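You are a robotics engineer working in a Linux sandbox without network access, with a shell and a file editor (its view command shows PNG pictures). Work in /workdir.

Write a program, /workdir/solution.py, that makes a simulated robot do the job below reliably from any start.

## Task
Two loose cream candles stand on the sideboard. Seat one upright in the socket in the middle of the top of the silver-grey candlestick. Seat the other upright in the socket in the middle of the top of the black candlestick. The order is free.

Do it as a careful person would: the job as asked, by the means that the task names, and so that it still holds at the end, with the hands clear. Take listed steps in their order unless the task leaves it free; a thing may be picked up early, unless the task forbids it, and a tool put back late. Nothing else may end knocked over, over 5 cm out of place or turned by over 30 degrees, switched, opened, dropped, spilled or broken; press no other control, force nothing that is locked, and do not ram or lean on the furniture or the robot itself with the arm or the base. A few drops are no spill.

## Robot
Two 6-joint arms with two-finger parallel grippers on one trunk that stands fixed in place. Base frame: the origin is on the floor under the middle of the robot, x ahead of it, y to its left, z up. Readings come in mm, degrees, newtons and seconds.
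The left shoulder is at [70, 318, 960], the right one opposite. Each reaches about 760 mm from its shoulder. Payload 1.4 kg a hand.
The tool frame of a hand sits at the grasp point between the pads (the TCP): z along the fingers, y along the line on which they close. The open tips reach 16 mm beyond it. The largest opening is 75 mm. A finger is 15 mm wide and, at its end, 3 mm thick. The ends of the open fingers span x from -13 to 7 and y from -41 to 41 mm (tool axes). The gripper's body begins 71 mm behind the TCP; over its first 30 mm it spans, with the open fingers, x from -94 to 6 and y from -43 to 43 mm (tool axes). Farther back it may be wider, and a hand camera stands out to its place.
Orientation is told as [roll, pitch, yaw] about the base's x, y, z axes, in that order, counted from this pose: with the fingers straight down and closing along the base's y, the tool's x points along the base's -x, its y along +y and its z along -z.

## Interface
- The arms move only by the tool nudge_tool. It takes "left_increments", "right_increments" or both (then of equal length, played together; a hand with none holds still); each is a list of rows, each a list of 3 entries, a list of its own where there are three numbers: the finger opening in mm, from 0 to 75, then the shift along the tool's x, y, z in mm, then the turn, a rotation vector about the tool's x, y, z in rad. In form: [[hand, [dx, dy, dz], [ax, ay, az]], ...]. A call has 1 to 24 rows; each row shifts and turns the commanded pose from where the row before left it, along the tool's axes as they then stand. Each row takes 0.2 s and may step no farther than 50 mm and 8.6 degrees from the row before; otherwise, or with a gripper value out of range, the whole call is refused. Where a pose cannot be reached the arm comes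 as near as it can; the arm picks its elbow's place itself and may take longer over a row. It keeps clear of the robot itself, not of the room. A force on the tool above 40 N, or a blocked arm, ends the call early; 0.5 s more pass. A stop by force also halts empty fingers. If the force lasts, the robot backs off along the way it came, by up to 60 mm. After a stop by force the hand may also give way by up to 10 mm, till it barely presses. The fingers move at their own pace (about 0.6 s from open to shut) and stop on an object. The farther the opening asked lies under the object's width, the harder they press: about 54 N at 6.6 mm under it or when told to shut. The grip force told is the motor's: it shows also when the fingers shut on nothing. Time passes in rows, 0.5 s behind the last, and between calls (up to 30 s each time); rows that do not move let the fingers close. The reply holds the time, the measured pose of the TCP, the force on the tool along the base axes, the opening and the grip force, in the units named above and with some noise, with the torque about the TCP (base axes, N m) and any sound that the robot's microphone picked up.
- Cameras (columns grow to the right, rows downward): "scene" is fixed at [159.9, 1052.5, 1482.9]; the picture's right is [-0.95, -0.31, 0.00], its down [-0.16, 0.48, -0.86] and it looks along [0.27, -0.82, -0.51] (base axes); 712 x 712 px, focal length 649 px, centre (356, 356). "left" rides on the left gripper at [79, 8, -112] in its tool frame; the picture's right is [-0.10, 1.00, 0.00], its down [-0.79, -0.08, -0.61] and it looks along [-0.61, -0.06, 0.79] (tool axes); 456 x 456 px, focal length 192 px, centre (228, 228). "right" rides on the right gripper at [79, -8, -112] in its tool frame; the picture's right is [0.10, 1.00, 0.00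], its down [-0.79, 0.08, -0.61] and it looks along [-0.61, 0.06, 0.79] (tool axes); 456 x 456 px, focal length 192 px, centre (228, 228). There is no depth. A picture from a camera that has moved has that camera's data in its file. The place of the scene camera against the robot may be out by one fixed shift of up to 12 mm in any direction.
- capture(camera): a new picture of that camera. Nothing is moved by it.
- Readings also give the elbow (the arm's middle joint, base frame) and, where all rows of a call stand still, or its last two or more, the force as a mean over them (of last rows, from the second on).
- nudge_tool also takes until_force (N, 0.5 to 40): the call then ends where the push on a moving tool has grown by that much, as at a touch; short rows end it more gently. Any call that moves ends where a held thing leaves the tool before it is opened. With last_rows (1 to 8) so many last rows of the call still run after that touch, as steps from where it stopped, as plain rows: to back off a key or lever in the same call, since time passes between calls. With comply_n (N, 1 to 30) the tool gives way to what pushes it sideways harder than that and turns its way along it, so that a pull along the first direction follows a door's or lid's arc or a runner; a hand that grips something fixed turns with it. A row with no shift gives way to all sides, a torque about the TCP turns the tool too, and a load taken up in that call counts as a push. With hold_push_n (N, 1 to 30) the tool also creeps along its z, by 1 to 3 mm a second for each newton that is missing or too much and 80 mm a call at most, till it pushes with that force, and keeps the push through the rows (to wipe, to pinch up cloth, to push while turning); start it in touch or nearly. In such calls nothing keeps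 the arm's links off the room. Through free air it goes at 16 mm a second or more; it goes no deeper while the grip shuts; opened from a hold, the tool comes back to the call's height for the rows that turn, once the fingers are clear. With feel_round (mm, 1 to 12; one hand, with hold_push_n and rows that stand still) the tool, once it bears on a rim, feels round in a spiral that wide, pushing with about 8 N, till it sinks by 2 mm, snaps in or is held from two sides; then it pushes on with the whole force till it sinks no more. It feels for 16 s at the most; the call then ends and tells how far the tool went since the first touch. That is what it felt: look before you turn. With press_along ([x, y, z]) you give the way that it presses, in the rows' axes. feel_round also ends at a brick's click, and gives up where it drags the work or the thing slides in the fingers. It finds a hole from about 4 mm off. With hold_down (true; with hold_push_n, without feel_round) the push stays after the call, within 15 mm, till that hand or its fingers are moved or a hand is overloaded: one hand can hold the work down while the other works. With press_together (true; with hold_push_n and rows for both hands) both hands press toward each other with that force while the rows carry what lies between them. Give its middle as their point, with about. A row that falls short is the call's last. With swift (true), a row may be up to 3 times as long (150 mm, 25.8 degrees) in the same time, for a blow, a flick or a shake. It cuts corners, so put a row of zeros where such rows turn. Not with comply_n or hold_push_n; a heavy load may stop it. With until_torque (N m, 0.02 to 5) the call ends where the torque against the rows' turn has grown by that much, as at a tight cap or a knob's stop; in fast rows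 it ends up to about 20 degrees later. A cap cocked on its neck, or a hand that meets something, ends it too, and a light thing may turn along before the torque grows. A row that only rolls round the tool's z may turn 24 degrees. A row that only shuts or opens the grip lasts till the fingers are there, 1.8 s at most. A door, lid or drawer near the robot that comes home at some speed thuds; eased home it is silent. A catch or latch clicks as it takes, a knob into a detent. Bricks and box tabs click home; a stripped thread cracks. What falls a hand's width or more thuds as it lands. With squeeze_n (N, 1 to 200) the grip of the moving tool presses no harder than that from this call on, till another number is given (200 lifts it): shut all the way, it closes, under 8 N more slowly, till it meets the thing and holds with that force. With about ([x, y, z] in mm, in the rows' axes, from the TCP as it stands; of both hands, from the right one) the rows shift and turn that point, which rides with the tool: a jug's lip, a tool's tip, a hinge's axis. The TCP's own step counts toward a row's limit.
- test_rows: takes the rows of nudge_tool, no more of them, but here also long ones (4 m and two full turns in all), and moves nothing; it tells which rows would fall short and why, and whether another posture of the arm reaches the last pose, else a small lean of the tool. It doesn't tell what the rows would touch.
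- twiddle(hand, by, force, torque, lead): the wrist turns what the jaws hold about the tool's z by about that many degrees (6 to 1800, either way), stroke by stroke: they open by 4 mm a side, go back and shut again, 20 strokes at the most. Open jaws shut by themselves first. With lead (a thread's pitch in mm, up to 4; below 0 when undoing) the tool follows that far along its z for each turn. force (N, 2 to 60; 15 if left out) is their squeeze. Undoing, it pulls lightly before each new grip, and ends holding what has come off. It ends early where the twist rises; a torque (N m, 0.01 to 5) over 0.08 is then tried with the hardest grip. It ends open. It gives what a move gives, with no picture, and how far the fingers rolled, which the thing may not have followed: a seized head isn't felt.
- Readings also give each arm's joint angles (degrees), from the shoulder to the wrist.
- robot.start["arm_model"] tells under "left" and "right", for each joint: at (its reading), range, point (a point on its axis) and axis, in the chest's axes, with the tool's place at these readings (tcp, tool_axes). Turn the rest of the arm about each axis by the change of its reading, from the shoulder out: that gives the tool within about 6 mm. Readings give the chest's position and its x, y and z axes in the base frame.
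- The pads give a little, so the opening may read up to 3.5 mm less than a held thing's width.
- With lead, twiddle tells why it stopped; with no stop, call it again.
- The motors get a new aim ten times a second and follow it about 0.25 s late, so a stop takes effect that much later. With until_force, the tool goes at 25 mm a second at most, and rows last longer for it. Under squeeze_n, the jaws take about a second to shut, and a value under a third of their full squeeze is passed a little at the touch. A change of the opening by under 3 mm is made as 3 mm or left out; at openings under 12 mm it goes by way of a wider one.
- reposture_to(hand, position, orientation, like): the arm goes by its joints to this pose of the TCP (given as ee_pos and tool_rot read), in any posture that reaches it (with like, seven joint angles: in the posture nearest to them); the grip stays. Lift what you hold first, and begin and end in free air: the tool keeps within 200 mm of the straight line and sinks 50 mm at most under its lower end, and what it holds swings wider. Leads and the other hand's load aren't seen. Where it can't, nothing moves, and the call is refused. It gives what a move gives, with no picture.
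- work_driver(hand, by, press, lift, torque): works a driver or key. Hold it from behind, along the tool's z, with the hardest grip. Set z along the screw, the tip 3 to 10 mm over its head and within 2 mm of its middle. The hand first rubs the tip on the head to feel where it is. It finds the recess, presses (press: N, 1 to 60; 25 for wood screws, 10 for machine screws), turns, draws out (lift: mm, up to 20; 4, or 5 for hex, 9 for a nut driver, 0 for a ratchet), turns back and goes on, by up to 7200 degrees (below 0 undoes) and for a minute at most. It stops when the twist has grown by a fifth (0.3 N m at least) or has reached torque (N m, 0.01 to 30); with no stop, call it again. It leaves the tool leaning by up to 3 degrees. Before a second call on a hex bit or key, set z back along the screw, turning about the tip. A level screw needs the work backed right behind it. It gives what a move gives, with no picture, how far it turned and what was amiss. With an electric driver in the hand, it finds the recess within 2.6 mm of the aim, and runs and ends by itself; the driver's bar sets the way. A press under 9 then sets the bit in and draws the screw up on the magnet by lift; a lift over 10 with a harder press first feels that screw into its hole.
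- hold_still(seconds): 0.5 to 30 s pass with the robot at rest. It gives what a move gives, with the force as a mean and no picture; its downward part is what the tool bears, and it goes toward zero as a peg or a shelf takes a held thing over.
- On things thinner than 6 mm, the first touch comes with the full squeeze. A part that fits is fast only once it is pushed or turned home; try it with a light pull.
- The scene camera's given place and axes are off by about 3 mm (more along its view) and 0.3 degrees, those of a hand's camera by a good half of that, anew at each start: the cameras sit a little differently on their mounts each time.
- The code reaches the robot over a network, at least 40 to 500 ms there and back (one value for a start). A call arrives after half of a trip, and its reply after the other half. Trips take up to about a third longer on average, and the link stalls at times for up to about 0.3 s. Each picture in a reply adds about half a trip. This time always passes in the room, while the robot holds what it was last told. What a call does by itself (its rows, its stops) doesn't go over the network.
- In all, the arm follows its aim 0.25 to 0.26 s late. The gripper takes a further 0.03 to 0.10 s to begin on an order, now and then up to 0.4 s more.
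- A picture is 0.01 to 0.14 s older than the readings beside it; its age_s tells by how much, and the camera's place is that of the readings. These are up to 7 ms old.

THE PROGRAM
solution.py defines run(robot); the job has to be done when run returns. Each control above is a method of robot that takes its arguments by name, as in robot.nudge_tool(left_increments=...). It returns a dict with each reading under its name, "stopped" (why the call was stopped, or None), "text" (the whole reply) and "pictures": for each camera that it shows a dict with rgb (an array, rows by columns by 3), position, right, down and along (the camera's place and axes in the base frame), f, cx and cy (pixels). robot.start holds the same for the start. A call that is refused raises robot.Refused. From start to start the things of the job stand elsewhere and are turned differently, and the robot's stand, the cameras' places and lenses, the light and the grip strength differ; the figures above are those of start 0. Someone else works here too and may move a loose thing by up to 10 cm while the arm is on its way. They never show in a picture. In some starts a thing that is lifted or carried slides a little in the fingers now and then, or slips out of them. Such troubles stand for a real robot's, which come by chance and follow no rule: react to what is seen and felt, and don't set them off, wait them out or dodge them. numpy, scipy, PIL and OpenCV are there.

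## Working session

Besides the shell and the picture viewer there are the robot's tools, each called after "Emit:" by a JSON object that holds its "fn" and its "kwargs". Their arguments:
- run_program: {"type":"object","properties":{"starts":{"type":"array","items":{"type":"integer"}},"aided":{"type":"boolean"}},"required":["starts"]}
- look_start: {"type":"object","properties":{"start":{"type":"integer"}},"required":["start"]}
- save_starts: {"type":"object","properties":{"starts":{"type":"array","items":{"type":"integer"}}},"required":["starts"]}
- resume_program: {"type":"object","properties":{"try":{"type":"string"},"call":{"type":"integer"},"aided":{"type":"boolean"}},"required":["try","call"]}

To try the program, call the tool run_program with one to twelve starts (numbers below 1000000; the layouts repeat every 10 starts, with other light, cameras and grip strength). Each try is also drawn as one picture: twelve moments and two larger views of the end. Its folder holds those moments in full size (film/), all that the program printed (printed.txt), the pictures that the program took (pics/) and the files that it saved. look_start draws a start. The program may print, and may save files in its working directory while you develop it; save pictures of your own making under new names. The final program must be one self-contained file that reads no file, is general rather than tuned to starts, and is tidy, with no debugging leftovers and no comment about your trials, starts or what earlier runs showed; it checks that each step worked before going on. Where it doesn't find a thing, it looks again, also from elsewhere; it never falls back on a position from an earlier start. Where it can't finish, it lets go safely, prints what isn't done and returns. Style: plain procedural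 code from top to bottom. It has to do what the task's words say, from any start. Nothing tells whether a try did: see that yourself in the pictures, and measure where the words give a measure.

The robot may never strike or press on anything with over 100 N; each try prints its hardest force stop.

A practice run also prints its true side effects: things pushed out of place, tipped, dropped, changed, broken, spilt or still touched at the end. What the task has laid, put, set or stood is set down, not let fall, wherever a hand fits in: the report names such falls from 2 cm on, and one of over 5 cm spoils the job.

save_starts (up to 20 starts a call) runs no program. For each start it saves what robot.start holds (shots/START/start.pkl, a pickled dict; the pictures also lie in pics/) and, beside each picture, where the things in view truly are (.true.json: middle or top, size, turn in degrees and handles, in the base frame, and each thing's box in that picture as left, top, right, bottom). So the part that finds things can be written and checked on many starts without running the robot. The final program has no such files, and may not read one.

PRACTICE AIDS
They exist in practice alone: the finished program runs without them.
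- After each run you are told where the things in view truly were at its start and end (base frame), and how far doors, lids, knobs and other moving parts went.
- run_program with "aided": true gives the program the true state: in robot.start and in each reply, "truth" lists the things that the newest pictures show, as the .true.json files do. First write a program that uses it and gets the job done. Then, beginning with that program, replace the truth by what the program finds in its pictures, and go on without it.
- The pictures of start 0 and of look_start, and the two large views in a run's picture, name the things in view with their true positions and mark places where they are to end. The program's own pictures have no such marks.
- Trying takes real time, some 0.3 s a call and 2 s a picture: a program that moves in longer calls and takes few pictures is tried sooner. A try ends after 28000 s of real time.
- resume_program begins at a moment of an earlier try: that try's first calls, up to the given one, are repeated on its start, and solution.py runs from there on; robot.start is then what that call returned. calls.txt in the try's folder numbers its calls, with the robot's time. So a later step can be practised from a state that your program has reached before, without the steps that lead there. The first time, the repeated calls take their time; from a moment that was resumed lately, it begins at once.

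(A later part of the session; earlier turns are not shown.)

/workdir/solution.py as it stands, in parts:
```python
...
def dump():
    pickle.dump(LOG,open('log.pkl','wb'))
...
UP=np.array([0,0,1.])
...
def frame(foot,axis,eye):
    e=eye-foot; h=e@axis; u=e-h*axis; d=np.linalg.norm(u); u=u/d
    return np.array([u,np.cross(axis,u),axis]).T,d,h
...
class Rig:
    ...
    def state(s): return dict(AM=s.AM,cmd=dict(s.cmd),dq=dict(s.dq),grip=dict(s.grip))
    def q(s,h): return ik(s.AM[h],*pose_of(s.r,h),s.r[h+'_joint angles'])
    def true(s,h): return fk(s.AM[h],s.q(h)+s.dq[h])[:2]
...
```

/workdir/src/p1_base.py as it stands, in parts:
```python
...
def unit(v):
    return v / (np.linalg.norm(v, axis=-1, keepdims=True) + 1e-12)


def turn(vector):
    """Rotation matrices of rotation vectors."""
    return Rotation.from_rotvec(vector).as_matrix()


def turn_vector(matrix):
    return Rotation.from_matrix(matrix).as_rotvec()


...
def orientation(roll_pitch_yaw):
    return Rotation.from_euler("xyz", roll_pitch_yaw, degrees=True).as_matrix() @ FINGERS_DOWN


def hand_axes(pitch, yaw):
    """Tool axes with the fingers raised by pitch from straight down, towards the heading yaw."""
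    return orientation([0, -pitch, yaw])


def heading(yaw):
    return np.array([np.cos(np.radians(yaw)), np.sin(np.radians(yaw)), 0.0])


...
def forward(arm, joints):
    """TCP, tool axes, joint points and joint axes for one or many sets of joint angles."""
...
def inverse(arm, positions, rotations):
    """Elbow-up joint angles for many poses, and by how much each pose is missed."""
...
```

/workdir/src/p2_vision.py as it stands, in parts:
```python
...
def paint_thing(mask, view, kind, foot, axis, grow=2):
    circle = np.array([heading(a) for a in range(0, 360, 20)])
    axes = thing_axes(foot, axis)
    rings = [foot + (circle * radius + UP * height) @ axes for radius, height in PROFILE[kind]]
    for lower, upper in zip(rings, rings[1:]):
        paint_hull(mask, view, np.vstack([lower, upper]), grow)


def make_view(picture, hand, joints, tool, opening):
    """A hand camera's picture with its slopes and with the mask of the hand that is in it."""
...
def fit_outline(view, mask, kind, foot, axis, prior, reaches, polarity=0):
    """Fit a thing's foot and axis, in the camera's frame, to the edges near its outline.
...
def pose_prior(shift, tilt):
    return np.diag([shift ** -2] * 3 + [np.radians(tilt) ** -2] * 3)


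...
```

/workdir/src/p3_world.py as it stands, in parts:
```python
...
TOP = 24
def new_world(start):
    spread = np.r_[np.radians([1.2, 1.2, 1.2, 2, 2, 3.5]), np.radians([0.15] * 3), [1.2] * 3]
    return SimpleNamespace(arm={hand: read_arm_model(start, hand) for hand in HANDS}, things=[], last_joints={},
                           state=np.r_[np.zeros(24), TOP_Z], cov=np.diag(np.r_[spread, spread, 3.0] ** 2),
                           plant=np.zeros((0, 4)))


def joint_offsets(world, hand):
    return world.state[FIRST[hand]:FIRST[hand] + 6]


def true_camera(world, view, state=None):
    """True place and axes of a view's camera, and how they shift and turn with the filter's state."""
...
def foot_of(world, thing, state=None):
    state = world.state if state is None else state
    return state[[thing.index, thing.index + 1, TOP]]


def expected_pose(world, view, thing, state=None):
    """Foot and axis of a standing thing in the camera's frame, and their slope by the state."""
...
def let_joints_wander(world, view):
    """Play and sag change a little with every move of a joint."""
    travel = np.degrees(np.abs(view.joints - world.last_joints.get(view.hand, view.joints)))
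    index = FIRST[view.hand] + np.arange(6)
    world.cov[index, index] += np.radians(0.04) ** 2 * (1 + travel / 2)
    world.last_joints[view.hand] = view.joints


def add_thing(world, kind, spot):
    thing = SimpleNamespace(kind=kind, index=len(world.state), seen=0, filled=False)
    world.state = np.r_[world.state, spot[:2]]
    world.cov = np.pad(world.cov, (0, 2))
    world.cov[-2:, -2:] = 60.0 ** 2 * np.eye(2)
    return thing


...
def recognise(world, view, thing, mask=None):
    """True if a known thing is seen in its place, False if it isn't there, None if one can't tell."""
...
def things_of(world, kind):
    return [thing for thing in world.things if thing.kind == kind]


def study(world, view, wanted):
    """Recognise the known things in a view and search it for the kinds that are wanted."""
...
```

```bash
cd /workdir; python3 - <<'EOF'
s=open('src/p3_world.py').read()
s=s.replace("np.radians([1.2, 1.2, 1.2, 2, 2, 3.5]), np.radians([0.15] * 3), [1.2] * 3]","np.radians([0.8, 1.0, 0.8, 1.5, 2, 3]), np.radians([0.15] * 3), 1.5, 1.5, 3]")
open('src/p3_world.py','w').write(s)
EOF
cat > src/p4_plan.py <<'EOF'
# ---------------------------------------------------------------- room for the hand

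APPROACH_OPENING = 48.0
HOOK_LEAN = 12.0
HOOK_OFFSET = 2.2


def hand_balls(hand, opening):
    """Balls (x, y, z, radius in the tool's frame) that fill the fingers, the wrist and the camera."""
    finger = np.array([(0, 2, 10, 7), (-6, 5, -8, 11), (-4, 10, -30, 11), (-28, 10, -30, 12), (-4, 15, -55, 13),
                       (-40, 15, -55, 13), (-76, 15, -58, 13)]) + [0, opening / 2, 0, 0]
    body = [(x, y, -82, 20) for x in (-10, -45, -80) for y in (-28, 0, 28)]
    wrist = [(-44, 0, z, 36) for z in range(-115, -250, -32)] + [(-110, 0, -170, 42)]
    camera = [(x, 6 * SIDE[hand], -124, 9) for x in (0, 20, 40, 60)] + [(86, 9 * SIDE[hand], -121.5, 14)]
    return np.vstack([finger, finger * [1, -1, 1, 1], body, wrist, camera])


def obstacles(world, hand, without=()):
    """Upright columns (x, y, radius, top) for all that the hand must keep clear of."""
    idle = world.arm["right" if hand == "left" else "left"].point[0]
    columns = [(idle[0] + 170, idle[1], 90, 2000), *world.plant]
    for thing in world.things:
        x, y, z = foot_of(world, thing)
        if any(thing is other for other in without):
            continue
        if thing.kind == "candle":
            columns.append((x, y, CANDLE_RADIUS, z + CANDLE_LENGTH + 6))
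        else:
            columns += [(x, y, 35, z + 12), (x, y, 17, z + HEIGHT[thing.kind])]
            if thing.filled:
                columns.append((x, y, CANDLE_RADIUS, z + HEIGHT[thing.kind] - SOCKET_DEPTH + CANDLE_LENGTH + 6))
    return np.array(columns)


def judge_poses(world, hand, positions, rotations, balls, columns):
    """For each pose: the room beside the arm, the room over the top, and the reach to spare."""
    arm = world.arm[hand]
    joints, miss = inverse(arm, positions, rotations)
    points = forward(arm, joints)[2]
    share = np.linspace(0, 0.85, 6)[:, None]
    centres = np.concatenate([positions[:, None] + balls[:, :3] @ rotations.transpose(0, 2, 1),
                              points[:, 2:3] * (1 - share) + points[:, 3:4] * share], 1)
    radii = np.r_[balls[:, 3], [38] * 6]
    room = np.full(len(positions), 100.0)
    for x, y, radius, top in columns:
        beside = np.hypot(centres[..., 0] - x, centres[..., 1] - y) - radius
        above = centres[..., 2] - top
        gap = np.hypot(np.maximum(beside, 0), np.maximum(above, 0)) + np.minimum(np.maximum(beside, above), 0)
        room = np.minimum(room, (gap - radii).min(1))
    over = (centres[..., 2] - radii)[:, :len(hand_balls(hand, 0))].min(1) - world.state[TOP]
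    spare = arm.span - np.linalg.norm(points[:, 3] - points[:, 1], axis=1)
    bounds = np.degrees(np.minimum(joints - arm.limits[:, 0], arm.limits[:, 1] - joints)).min(1)
    return room, over, np.where(miss < 0.5, np.minimum(spare, 3 * bounds - 12), -miss - 10)


def pose_costs(room, over, spare):
    """Penalty for tight places and for a stretched arm; huge where a pose can't be used."""
    cost = (np.maximum(0, 32 - room) / 6) ** 2 + (np.maximum(0, 20 - over) / 5) ** 2 + (np.maximum(0, 35 - spare) / 10) ** 2
    return cost + 1e4 * ((room < 3) | (over < 5) | (spare < 1.5))


def bearing(world, hand, point):
    offset = point - world.arm[hand].point[0]
    return np.degrees(np.arctan2(offset[1], offset[0]))


def pulled_in(world, hand, pose, back, height):
    position = pose[0] - heading(bearing(world, hand, pose[0])) * back
    return np.r_[position[:2], height], pose[1]


def arc(world, hand, start, end, step=25.0):
    """Poses from one to another, swinging about the arm's base; the first is left out."""
    base = world.arm[hand].point[0] * [1, 1, 0]
    swing = [np.radians(bearing(world, hand, pose[0])) for pose in (start, end)]
    (p0, r0), (p1, r1) = [(turn(-a * UP) @ (p - base), turn(-a * UP) @ r) for a, (p, r) in zip(swing, (start, end))]
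    twist = turn_vector(r1 @ r0.T)
    count = 1 + int(max(np.linalg.norm(end[0] - start[0]) / step,
                        np.degrees(np.linalg.norm(twist) + abs(swing[1] - swing[0])) / 5))
    share = np.arange(1, count + 1)[:, None] / count
    around = turn((swing[0] + share * (swing[1] - swing[0])) * UP)
    return base + (around @ (p0 + share * (p1 - p0))[..., None])[..., 0], around @ turn(share * twist) @ r0


def find_path(world, hand, start, end, balls, columns):
    """The roomiest of the paths that rise, swing over and sink; None if none is free."""
    paths = [[start, end]]
    lowest = max(start[0][2], end[0][2])
    for rise, out, into in itertools.product((0, 25, 55, 90, 140, 200), (0, 50, 140), (0, 50, 140)):
        if lowest + rise < world.state[TOP] + 350:
            corners = [pulled_in(world, hand, start, out, lowest + rise), pulled_in(world, hand, end, into, lowest + rise)]
            paths.append([start, *corners, end])
            if into == 50 and rise:
                paths.append([start, pulled_in(world, hand, start, out, start[0][2] + 30 * (out == 0)), *corners, end])
    legs = [[arc(world, hand, a, b, 16.0) for a, b in zip(path, path[1:])] for path in paths]
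    poses = [[np.concatenate(part) for part in zip(*leg)] for leg in legs]
    positions, rotations = (np.concatenate(part) for part in zip(*poses))
    room, over, spare = judge_poses(world, hand, positions, rotations, balls, columns)
    room_at_start = judge_poses(world, hand, start[0][None], start[1][None], balls, columns)[0][0]
    near_start = np.linalg.norm(positions - start[0], axis=1) < 20
    room = np.where(near_start & (room > room_at_start - 1), np.maximum(room, 4), room)
    costs = pose_costs(room, over, np.where(spare > 0, spare + 15, spare)) + 0.15
    totals = [part.sum() for part in np.split(costs, np.cumsum([len(p) for p, _ in poses])[:-1])]
    return paths[int(np.argmin(totals))] if min(totals) < 1e4 else None


def grip_for(pitch):
    """Foot and axis, in the tool's frame, of a standing candle taken with this pitch."""
    camera_drop = 86 * np.sin(np.radians(pitch)) - 121.5 * np.cos(np.radians(pitch)) + 14
    axis = UP @ hand_axes(pitch, 0)
    return -axis * np.clip(camera_drop + 14, 42, 63), axis


def holding_pose(grip, foot, yaw, lean=0.0):
    """The tool's pose that puts a gripped candle's foot at a point, its top leaning back towards the arm."""
    axis = UP * np.cos(np.radians(lean)) - heading(yaw) * np.sin(np.radians(lean))
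    across = unit(np.array([0, 1.0, 0]) - grip[1] * grip[1][1])
    wanted = heading(yaw + 90)
    rot = np.c_[np.cross(wanted, axis), wanted, axis] @ np.array([np.cross(across, grip[1]), across, grip[1]])
    return foot - rot @ grip[0], rot


def rim_of(world, stick):
    return foot_of(world, stick) + UP * HEIGHT[stick.kind]


def taking_poses(grip, foot, yaw):
    """From where a standing candle is looked at, and where it is gripped."""
    position, rot = holding_pose(grip, foot, yaw)
    return [(position + UP * 45 - heading(yaw) * 35, rot), (position, rot)]


def seating_poses(grip, rim, yaw):
    """The candle near the socket, over it and in it, then the open hand drawn back."""
    seated = holding_pose(grip, rim - UP * SOCKET_DEPTH, yaw)
    return [holding_pose(grip, rim + UP * 24 - heading(yaw) * 12, yaw, HOOK_LEAN),
            holding_pose(grip, rim + UP * 10 + heading(yaw) * HOOK_OFFSET, yaw, HOOK_LEAN),
            seated, (seated[0] + UP * 20 - heading(yaw) * 45, seated[1])]


def best_yaw(world, hand, grip, thing, poses_at, without):
    """Cost and heading of the best way to reach a thing with this grip."""
    swerves = np.arange(-60, 61, 10)
    yaws = bearing(world, hand, foot_of(world, thing)) + swerves
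    point = foot_of(world, thing) if thing.kind == "candle" else rim_of(world, thing)
    positions, rotations = (np.array(part) for part in zip(*[pose for yaw in yaws for pose in poses_at(grip, point, yaw)]))
    costs = pose_costs(*judge_poses(world, hand, positions, rotations, hand_balls(hand, APPROACH_OPENING),
                                    obstacles(world, hand, (thing, *without))))
    costs = costs.reshape(len(yaws), -1).max(1) + (swerves / 22) ** 2
    return costs.min(), yaws[costs.argmin()]


def plan_next(world, candles, sticks):
    """The best next job, as hand, candle, candlestick, grip and headings, that leaves a good last one."""
    jobs = []
    for hand, pitch in itertools.product(HANDS, (50, 55, 60, 64, 68, 71)):
        grip = grip_for(pitch)
        takes = [(best_yaw(world, hand, grip, candle, taking_poses, ()),
                  best_yaw(world, hand, grip, candle, taking_poses, candles)) for candle in candles]
        for stick in sticks:
            seat_cost, seat_yaw = best_yaw(world, hand, grip, stick, seating_poses, candles)
            for candle, ((cost, yaw), (later_cost, _)) in zip(candles, takes):
                extra = seat_cost + ((pitch - 50) / 12) ** 2 + np.linalg.norm(foot_of(world, candle) - foot_of(world, stick)) / 200
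                jobs.append(SimpleNamespace(hand=hand, candle=candle, stick=stick, grip=grip, take_yaw=yaw, seat_yaw=seat_yaw,
                                            cost=cost + extra, later_cost=later_cost + extra))
    usable = [job for job in jobs if job.cost < 1e4]
    return min(usable, default=None, key=lambda job: job.cost + min(
        [other.later_cost for other in jobs if other.candle is not job.candle and other.stick is not job.stick], default=0))


EOF
cat > src/p5_move.py <<'EOF'
# ---------------------------------------------------------------- moving and looking

class Setback(Exception):
    """A step did not work; the program takes stock and tries anew."""


def read_pose(world, hand):
    return np.array(world.reply[hand + "_ee_pos"], float), orientation(world.reply[hand + "_tool_rot"])


def read_joints(world, hand):
    return np.radians(world.reply[hand + "_joint angles"])[JOINTS]


def true_pose(world, hand):
    """Where the tool truly is, by its reading and the joint offsets."""
    joints = read_joints(world, hand)
    tcp, rot, _, _ = forward(world.arm[hand], np.array([joints, joints + joint_offsets(world, hand)]))
    position, axes = read_pose(world, hand)
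    return position + tcp[1] - tcp[0], rot[1] @ rot[0].T @ axes


def as_read(world, hand, positions, rotations):
    """The readings at which the tool truly has these poses."""
    joints, _ = inverse(world.arm[hand], positions, rotations)
    return forward(world.arm[hand], joints - joint_offsets(world, hand))[:2]


def command(world, hand, positions, rotations, rest=1, **options):
    """Send the tool through poses in the readings' frame, a row for each, and let it rest."""
    rows = []
    here, axes = world.aim[hand]
    for position, rot in zip(positions, rotations):
        twist = turn_vector(axes.T @ rot)
        count = 1 + int(max(np.linalg.norm(position - here) / 45, np.degrees(np.linalg.norm(twist)) / 8))
        for _ in range(count):
            rows.append([float(world.opening[hand]), ((position - here) / count @ axes).tolist(), (twist / count).tolist()])
            axes = axes @ turn(twist / count)
        here = position
    rows += [[float(world.opening[hand]), [0.0] * 3, [0.0] * 3]] * rest
    world.aim[hand] = here, axes
    for first in range(0, len(rows), 24):
        world.reply = world.robot.nudge_tool(**{hand + "_increments": rows[first:first + 24]}, **options)
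        if world.reply["stopped"]:
            world.aim[hand] = read_pose(world, hand)
            raise Setback("the %s hand was stopped: %s" % (hand, world.reply["stopped"]))
    if np.linalg.norm(read_pose(world, hand)[0] - here) > 25:
        world.aim[hand] = read_pose(world, hand)
        raise Setback("the %s hand did not get where it was sent" % hand)


def move(world, hand, waypoints, step=25.0):
    """Move through true poses."""
    corners = [true_pose(world, hand), *waypoints]
    legs = [arc(world, hand, a, b, step) for a, b in zip(corners, corners[1:])]
    command(world, hand, *as_read(world, hand, *(np.concatenate(part) for part in zip(*legs))))


def travel(world, hand, end, without=()):
    """Go to a true pose by a path that is clear of the things, for the hand and for what it holds."""
    balls = hand_balls(hand, max(world.opening[hand], 20))
    if world.held:
        foot, axis = grip_of(world)
        balls = np.vstack([balls, [(*(foot + axis * h), 11) for h in (8, 24, 40)]])
    path = find_path(world, hand, true_pose(world, hand), end, balls, obstacles(world, hand, without))
    if path is None:
        raise Setback("no clear path for the %s hand" % hand)
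    move(world, hand, path[1:])


def correct(world, hand, shift, twist=np.zeros(3), pivot=None, rows=1):
    """Add a small true shift, and a turn about a pivot, to what the arm is aiming at."""
    position, axes = true_pose(world, hand)
    to_read = read_pose(world, hand)[1] @ axes.T
    lever = position - (position if pivot is None else pivot)
    shares = np.arange(1, rows + 1) / rows
    aim = world.aim[hand]
    command(world, hand, [aim[0] + to_read @ (s * shift + turn(s * twist) @ lever - lever) for s in shares],
            [turn(to_read @ twist * s) @ aim[1] for s in shares])


def set_opening(world, hand, opening, rest=3, **options):
    world.opening[hand] = opening
    command(world, hand, [], [], rest, **options)


def take_view(world, hand):
    """A new picture of a hand's camera, with a candle in that hand masked out."""
    picture = world.robot.capture(camera=hand)["pictures"][hand]
    view = make_view(picture, hand, read_joints(world, hand), read_pose(world, hand), world.reply[hand + "_width"])
    view.hand_mask = view.mask.copy()
    if world.held and world.held.hand == hand:
        paint_thing(view.mask, view, "candle", world.held.foot, world.held.axis)
    world.view[hand] = view
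    return view


def grip_of(world):
    """Foot and axis of the held candle in the tool's frame."""
    held = world.held
    return held.mount[0] + held.mount[1] @ held.foot, held.mount[1] @ held.axis


def lookout(hand, number):
    """Poses above and before the sideboard from which a hand's camera overlooks it."""
    x, y, z, pitch, yaw = [(290, 290, 1140, 48, -15), (300, 170, 1140, 48, -30), (320, 200, 1125, 52, 0),
                           (300, 260, 1135, 50, -45)][number]
    return np.array([x, y * SIDE[hand], z], float), hand_axes(pitch, yaw * SIDE[hand])


def leave_start(world, hand):
    """Back away from the sideboard before rising, since leaves may hang beside the fingers."""
    position, rot = true_pose(world, hand)
    yaw = bearing(world, hand, position)
    back = np.linalg.norm((position - world.arm[hand].point[0])[:2]) - 175
    world.opening[hand] = APPROACH_OPENING
    clear = pulled_in(world, hand, (position, rot), max(back, 0), position[2] + 10)
    raised = pulled_in(world, hand, (position, hand_axes(30, yaw)), max(back - 25, 0), 1080)
    move(world, hand, [clear, raised, lookout(hand, 0)])


def survey(world):
    """Look over the sideboard with both hands."""
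    views = []
    for hand in HANDS:
        for number in (0, 1, 2, 3):
            move(world, hand, [lookout(hand, number)])
            views.append(take_view(world, hand))
            study(world, views[-1], {"black": 1, "candle": 2, "silver": 1})
        move(world, hand, [lookout(hand, 0)])
    return views


EOF
cat > src/p6_job.py <<'EOF'
# ---------------------------------------------------------------- the job

def camera_mount(world, view):
    """Place and axes of a view's camera in the tool's frame."""
    place, camera, _ = true_camera(world, view)
    position, rot = true_pose(world, view.hand)
    return (place - position) @ rot, rot.T @ camera


def grip_prior(mount, foot, axis, slide, swing, sideways=0.3):
    """Covariance of a held candle's pose: it can slide between the pads and swing about their axis."""
    tool = mount[1].T
    lever = foot + mount[0] @ mount[1]
    modes = [np.r_[tool[:, 0] * slide / 3, 0, 0, 0], np.r_[tool[:, 2] * slide / 3, 0, 0, 0], np.r_[axis * slide, 0, 0, 0],
             np.r_[tool[:, 1] * sideways, 0, 0, 0], np.radians(swing) * np.r_[np.cross(tool[:, 1], lever), tool[:, 1]]]
    return sum(np.outer(mode, mode) for mode in modes) + np.linalg.inv(pose_prior(0.1, 0.1 + sideways / 2))


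def measure_held(world, view, mask, slide, swing, sideways=0.3):
    held = world.held
    prior = grip_prior(held.mount, held.foot, held.axis, slide, swing, sideways)
    fit = fit_outline(view, mask, "candle", held.foot, held.axis, np.linalg.inv(prior), (4, 3, 2, 1.5, 1.5))
    return fit


def check_grip(world, hand):
    if not 15 < world.reply[hand + "_width"] < 23:
        world.held = None
        raise Setback("no candle is between the fingers")


def take_candle(world, job):
    hand, candle = job.hand, job.candle
    travel(world, hand, taking_poses(job.grip, foot_of(world, candle), job.take_yaw)[0])
    if not study(world, take_view(world, hand), {})[candle.index]:
        raise Setback("the candle is not where it was")
    move(world, hand, taking_poses(job.grip, foot_of(world, candle), job.take_yaw)[1:], 12.0)
    for attempt in range(4):
        view = take_view(world, hand)
        if not study(world, view, {})[candle.index]:
            raise Setback("the candle is not between the fingers")
        wanted, now = holding_pose(job.grip, foot_of(world, candle), job.take_yaw), true_pose(world, hand)
        shift, twist = wanted[0] - now[0], turn_vector(wanted[1] @ now[1].T)
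        LOGP('grasp err', shift @ hand_axes(90, job.take_yaw), np.degrees(twist))
        if attempt == 3 or (abs(shift @ now[1][:, 1]) < 1.2 and np.linalg.norm(shift) < 3.5):
            break
        correct(world, hand, 0.8 * shift, 0.8 * twist)
    foot, axis, _ = expected_pose(world, view, candle)
    mount = camera_mount(world, view)
    set_opening(world, hand, 0, 7, squeeze_n=45)
    check_grip(world, hand)
    world.things.remove(candle)
    world.held = held = SimpleNamespace(hand=hand, mount=mount, foot=foot, axis=axis)
    LOGP('standing', *grip_of(world))
    view = take_view(world, hand)
    fit = measure_held(world, view, view.hand_mask, 1.0, 0.7, 2.5)
    held.foot, held.axis = fit.foot, fit.axis
    LOGP('closed', *grip_of(world), fit.support)
    position, rot = true_pose(world, hand)
    move(world, hand, [(position + UP * 25, rot)], 8.0)
    check_grip(world, hand)
    view = take_view(world, hand)
    fit = measure_held(world, view, view.hand_mask, 1.0, 0.7)
    held.foot, held.axis = fit.foot, fit.axis
    LOGP('lifted', *grip_of(world), fit.support)


def candle_at_socket(world, job):
    """Take a picture; tell the held candle's foot from the middle of the rim, and its axis."""
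    hand, held = job.hand, world.held
    check_grip(world, hand)
    view = take_view(world, hand)
    let_joints_wander(world, view)
    seen = recognise(world, view, job.stick, view.mask)
    mask = view.hand_mask.copy()
    paint_thing(mask, view, job.stick.kind, *expected_pose(world, view, job.stick)[:2])
    fit = measure_held(world, view, mask, 3, 5)
    place, camera, _ = true_camera(world, view)
    offset, axis = place + camera @ held.foot - rim_of(world, job.stick), camera @ held.axis
    local = turn(np.radians(job.seat_yaw) * UP)
    LOGP('at socket', seen, offset @ local, np.degrees(axis @ local)[:2], 'loose fit', (camera @ (fit.foot - held.foot)) @ local, np.degrees(camera @ (fit.axis - held.axis)) @ local, fit.support, world.reply[hand + '_contact_force'])
    if not seen:
        raise Setback("the candlestick is not where it was")
    return offset, axis


def steer(world, job, offset, axis, forward_by, height, lean, gain=0.8, rows=2, sink=None):
    """Move the held candle's foot towards a place near the rim's middle, and its axis towards a lean."""
    ahead = heading(job.seat_yaw)
    shift = gain * (ahead * forward_by - offset)
    shift[2] = height - offset[2] if sink is None else -sink
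    wanted = UP * np.cos(np.radians(lean)) - ahead * np.sin(np.radians(lean))
    correct(world, job.hand, shift, np.cross(axis, wanted), rim_of(world, job.stick) + offset, rows)
    return candle_at_socket(world, job)


def seat_candle(world, job):
    hand, stick = job.hand, job.stick
    travel(world, hand, seating_poses(grip_of(world), rim_of(world, stick), job.seat_yaw)[0])
    offset, axis = candle_at_socket(world, job)
    for height in (15, 10, 6.5, 4):
        offset, axis = steer(world, job, offset, axis, HOOK_OFFSET, height, HOOK_LEAN)
    offset, axis = steer(world, job, offset, axis, HOOK_OFFSET, -1.5, HOOK_LEAN)
    offset, axis = steer(world, job, offset, axis, 0, 0, HOOK_LEAN, sink=3)
    offset, axis = steer(world, job, offset, axis, 0, 0, HOOK_LEAN / 2, sink=3)
    offset, axis = steer(world, job, offset, axis, 0, 0, 0, sink=4)
    offset, axis = steer(world, job, offset, axis, 0, -17, 0)
    set_opening(world, hand, APPROACH_OPENING)
    world.held = None
    stick.filled = True
    position, rot = true_pose(world, hand)
    move(world, hand, [(position + UP * 20 - heading(job.seat_yaw) * 45, rot)], 12.0)
    take_view(world, hand)


def run(robot):
    world = new_world(robot.start)
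    world.robot, world.reply, world.held, world.view = robot, robot.start, None, {}
    world.aim = {hand: read_pose(world, hand) for hand in HANDS}
    world.opening = {hand: robot.start[hand + "_width"] for hand in HANDS}
    for hand in HANDS:
        leave_start(world, hand)
    survey(world)
    for _ in range(2):
        job = plan_next(world, things_of(world, "candle"), [t for t in world.things if t.kind != "candle" and not t.filled])
        LOGP('JOB', job.hand, job.stick.kind, foot_of(world, job.candle), job.grip[0], job.take_yaw, job.seat_yaw, job.cost)
        take_candle(world, job)
        seat_candle(world, job)
        travel(world, job.hand, lookout(job.hand, 0))
EOF
cat > dev/debug.py <<'EOF'


# ---- dev only
import pickle, traceback
np.set_printoptions(suppress=True, linewidth=200, precision=1)
_LOG = []
def LOGP(*a):
    print(len(_LOG), *[round(x, 2) if isinstance(x, float) else x for x in a])
class _Spy:
    def __init__(s, robot): s._r = robot; s.start = robot.start; s.Refused = robot.Refused; _LOG.append(('start', {}, robot.start))
    def __getattr__(s, name):
        def call(**k):
            r = getattr(s._r, name)(**k); _LOG.append((name, k, r)); return r
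        return call
_run = run
def run(robot):
    try: _run(_Spy(robot))
    except Exception: print(traceback.format_exc()[-900:])
    finally: pickle.dump(_LOG, open('log.pkl', 'wb'))
EOF
cat > dev/mk2.sh <<'EOF'
cd /workdir; cat src/p*.py dev/debug.py "$@" > solution.py; python3 -c "import ast;ast.parse(open('solution.py').read())"
EOF
sh dev/mk2.sh
cat > dev/t_plan.py <<'EOF'
import sys,pickle,json,time
exec(open('solution.py').read())
for s in range(10):
    st=pickle.load(open(f'shots/{s}/start.pkl','rb')); w=new_world(st); T=json.load(open(f'shots/{s}/pics/000_scene.true.json'))['things']
    for t,k in zip(T,('candle','silver','candle','black')): w.things.append(add_thing(w,k,t['centre']))
    o=T[4]['centre']; w.plant=np.array([(o[0],o[1],110,1000),(o[0]-15,o[1],45,1230)])
    for n in range(2):
        t0=time.time()
        job=plan_next(w,things_of(w,'candle'),[t for t in w.things if t.kind!='candle' and not t.filled])
        if job is None: print(s,'NONE'); break
        h=job.hand; tp=taking_poses(job.grip,foot_of(w,job.candle),job.take_yaw); sp=seating_poses(job.grip,rim_of(w,job.stick),job.seat_yaw)
        p1=find_path(w,h,lookout(h,0),tp[0],hand_balls(h,48),obstacles(w,h)); w.things.remove(job.candle)
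        p2=find_path(w,h,(tp[1][0]+25*UP,tp[1][1]),sp[0],np.vstack([hand_balls(h,20),[(*(job.grip[0]+job.grip[1]*k),11) for k in(8,24,40)]]),obstacles(w,h)); job.stick.filled=True
        p3=find_path(w,h,sp[3],lookout(h,0),hand_balls(h,48),obstacles(w,h))
        print(s,h,job.stick.kind,foot_of(w,job.candle)[:2],'pitch %.0f'%np.degrees(np.arctan2(-job.grip[1][0],-job.grip[1][2])),'h %.0f'%np.linalg.norm(job.grip[0]),'swerve %.0f %.0f'%(job.take_yaw-bearing(w,h,foot_of(w,job.candle)),job.seat_yaw-bearing(w,h,foot_of(w,job.stick))),'cost %.1f'%job.cost,[p and [int(q[0][2]) for q in p] for p in(p1,p2,p3)],'%.1fs'%(time.time()-t0))
EOF
python3 dev/t_plan.py
```

```text
0 left silver [441. 383.] pitch 50 h 42 swerve 0 0 cost 0.7 [[1140, 1140, 1140, 967], [947, 1106, 1106, 1081], [1062, 1140]] 0.7s
0 left black [559. 186.] pitch 50 h 42 swerve 0 0 cost 0.8 [[1140, 967], [947, 1156, 1156, 1131], [1112, 1140]] 0.6s
1 right black [405.  18.] pitch 50 h 42 swerve 0 0 cost 1.2 [[1140, 1140, 1140, 967], [947, 1156, 1156, 1131], [1112, 1140]] 0.7s
1 right silver [500.  86.] pitch 50 h 42 swerve 0 0 cost 0.6 [[1140, 1140, 1140, 967], [947, 1106, 1106, 1081], [1062, 1140]] 0.6s
2 left silver [443. 335.] pitch 50 h 42 swerve 0 0 cost 0.9 [[1140, 967], [947, 1106, 1106, 1081], [1062, 1140]] 0.7s
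2 left black [458. 177.] pitch 50 h 42 swerve 0 0 cost 0.7 [[1140, 1140, 1140, 967], [947, 1156, 1156, 1131], [1112, 1140]] 0.5s
3 left silver [425. 211.] pitch 50 h 42 swerve 0 0 cost 0.5 [[1140, 967], [947, 1106, 1106, 1081], [1062, 1140]] 0.7s
3 right black [391. -33.] pitch 50 h 42 swerve 0 0 cost 0.5 [[1140, 1140, 1140, 967], [947, 1156, 1156, 1131], [1112, 1140]] 0.4s
4 left silver [442. 133.] pitch 50 h 42 swerve -10 0 cost 8.4 [[1140, 1140, 1140, 967], [947, 1106, 1106, 1081], [1062, 1140]] 0.6s
4 left black [448.  78.] pitch 50 h 42 swerve 0 0 cost 0.8 [[1140, 1140, 1140, 967], [947, 1156, 1156, 1131], [1112, 1140]] 0.5s
5 left silver [414. 108.] pitch 60 h 42 swerve 0 0 cost 3.1 [[1140, 1140, 1140, 967], [947, 1106, 1106, 1081], [1062, 1140]] 0.8s
5 right black [ 355. -163.] pitch 50 h 42 swerve 0 0 cost 0.9 [[1140, 1140, 1140, 967], [947, 1156, 1156, 1131], [1112, 1140]] 0.4s
6 left silver [420. 189.] pitch 50 h 42 swerve 0 0 cost 0.6 [[1140, 967], [947, 1106, 1106, 1081], [1062, 1140]] 0.7s
6 right black [484.  52.] pitch 50 h 42 swerve 0 0 cost 0.6 [[1140, 1140, 1140, 967], [947, 1156, 1156, 1131], [1112, 1140]] 0.6s
7 left silver [619. 291.] pitch 55 h 42 swerve 0 0 cost 1.5 [[1140, 967], [947, 1106, 1106, 1081], [1062, 1140]] 0.8s
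7 right black [549.  28.] pitch 68 h 62 swerve 0 0 cost 5.9 [[1140, 987], [967, 1175, 1175, 1150], [1132, 1140]] 0.5s
8 left silver [360.  42.] pitch 68 h 62 swerve 0 0 cost 5.9 [[1140, 987], [967, 1125, 1125, 1100], [1082, 1140]] 0.7s
8 right black [ 453. -223.] pitch 50 h 42 swerve 0 0 cost 0.7 [[1140, 967], [947, 1156, 1156, 1131], [1112, 1140]] 0.5s
9 left silver [504.  58.] pitch 50 h 42 swerve 0 0 cost 1.2 [[1140, 1140, 1140, 967], [947, 1106, 1106, 1081], [1062, 1140]] 0.8s
9 right black [464. -31.] pitch 55 h 42 swerve -10 0 cost 0.8 [[1140, 1140, 1140, 967], [947, 1156, 1156, 1131], [1112, 1140]] 0.6s
```

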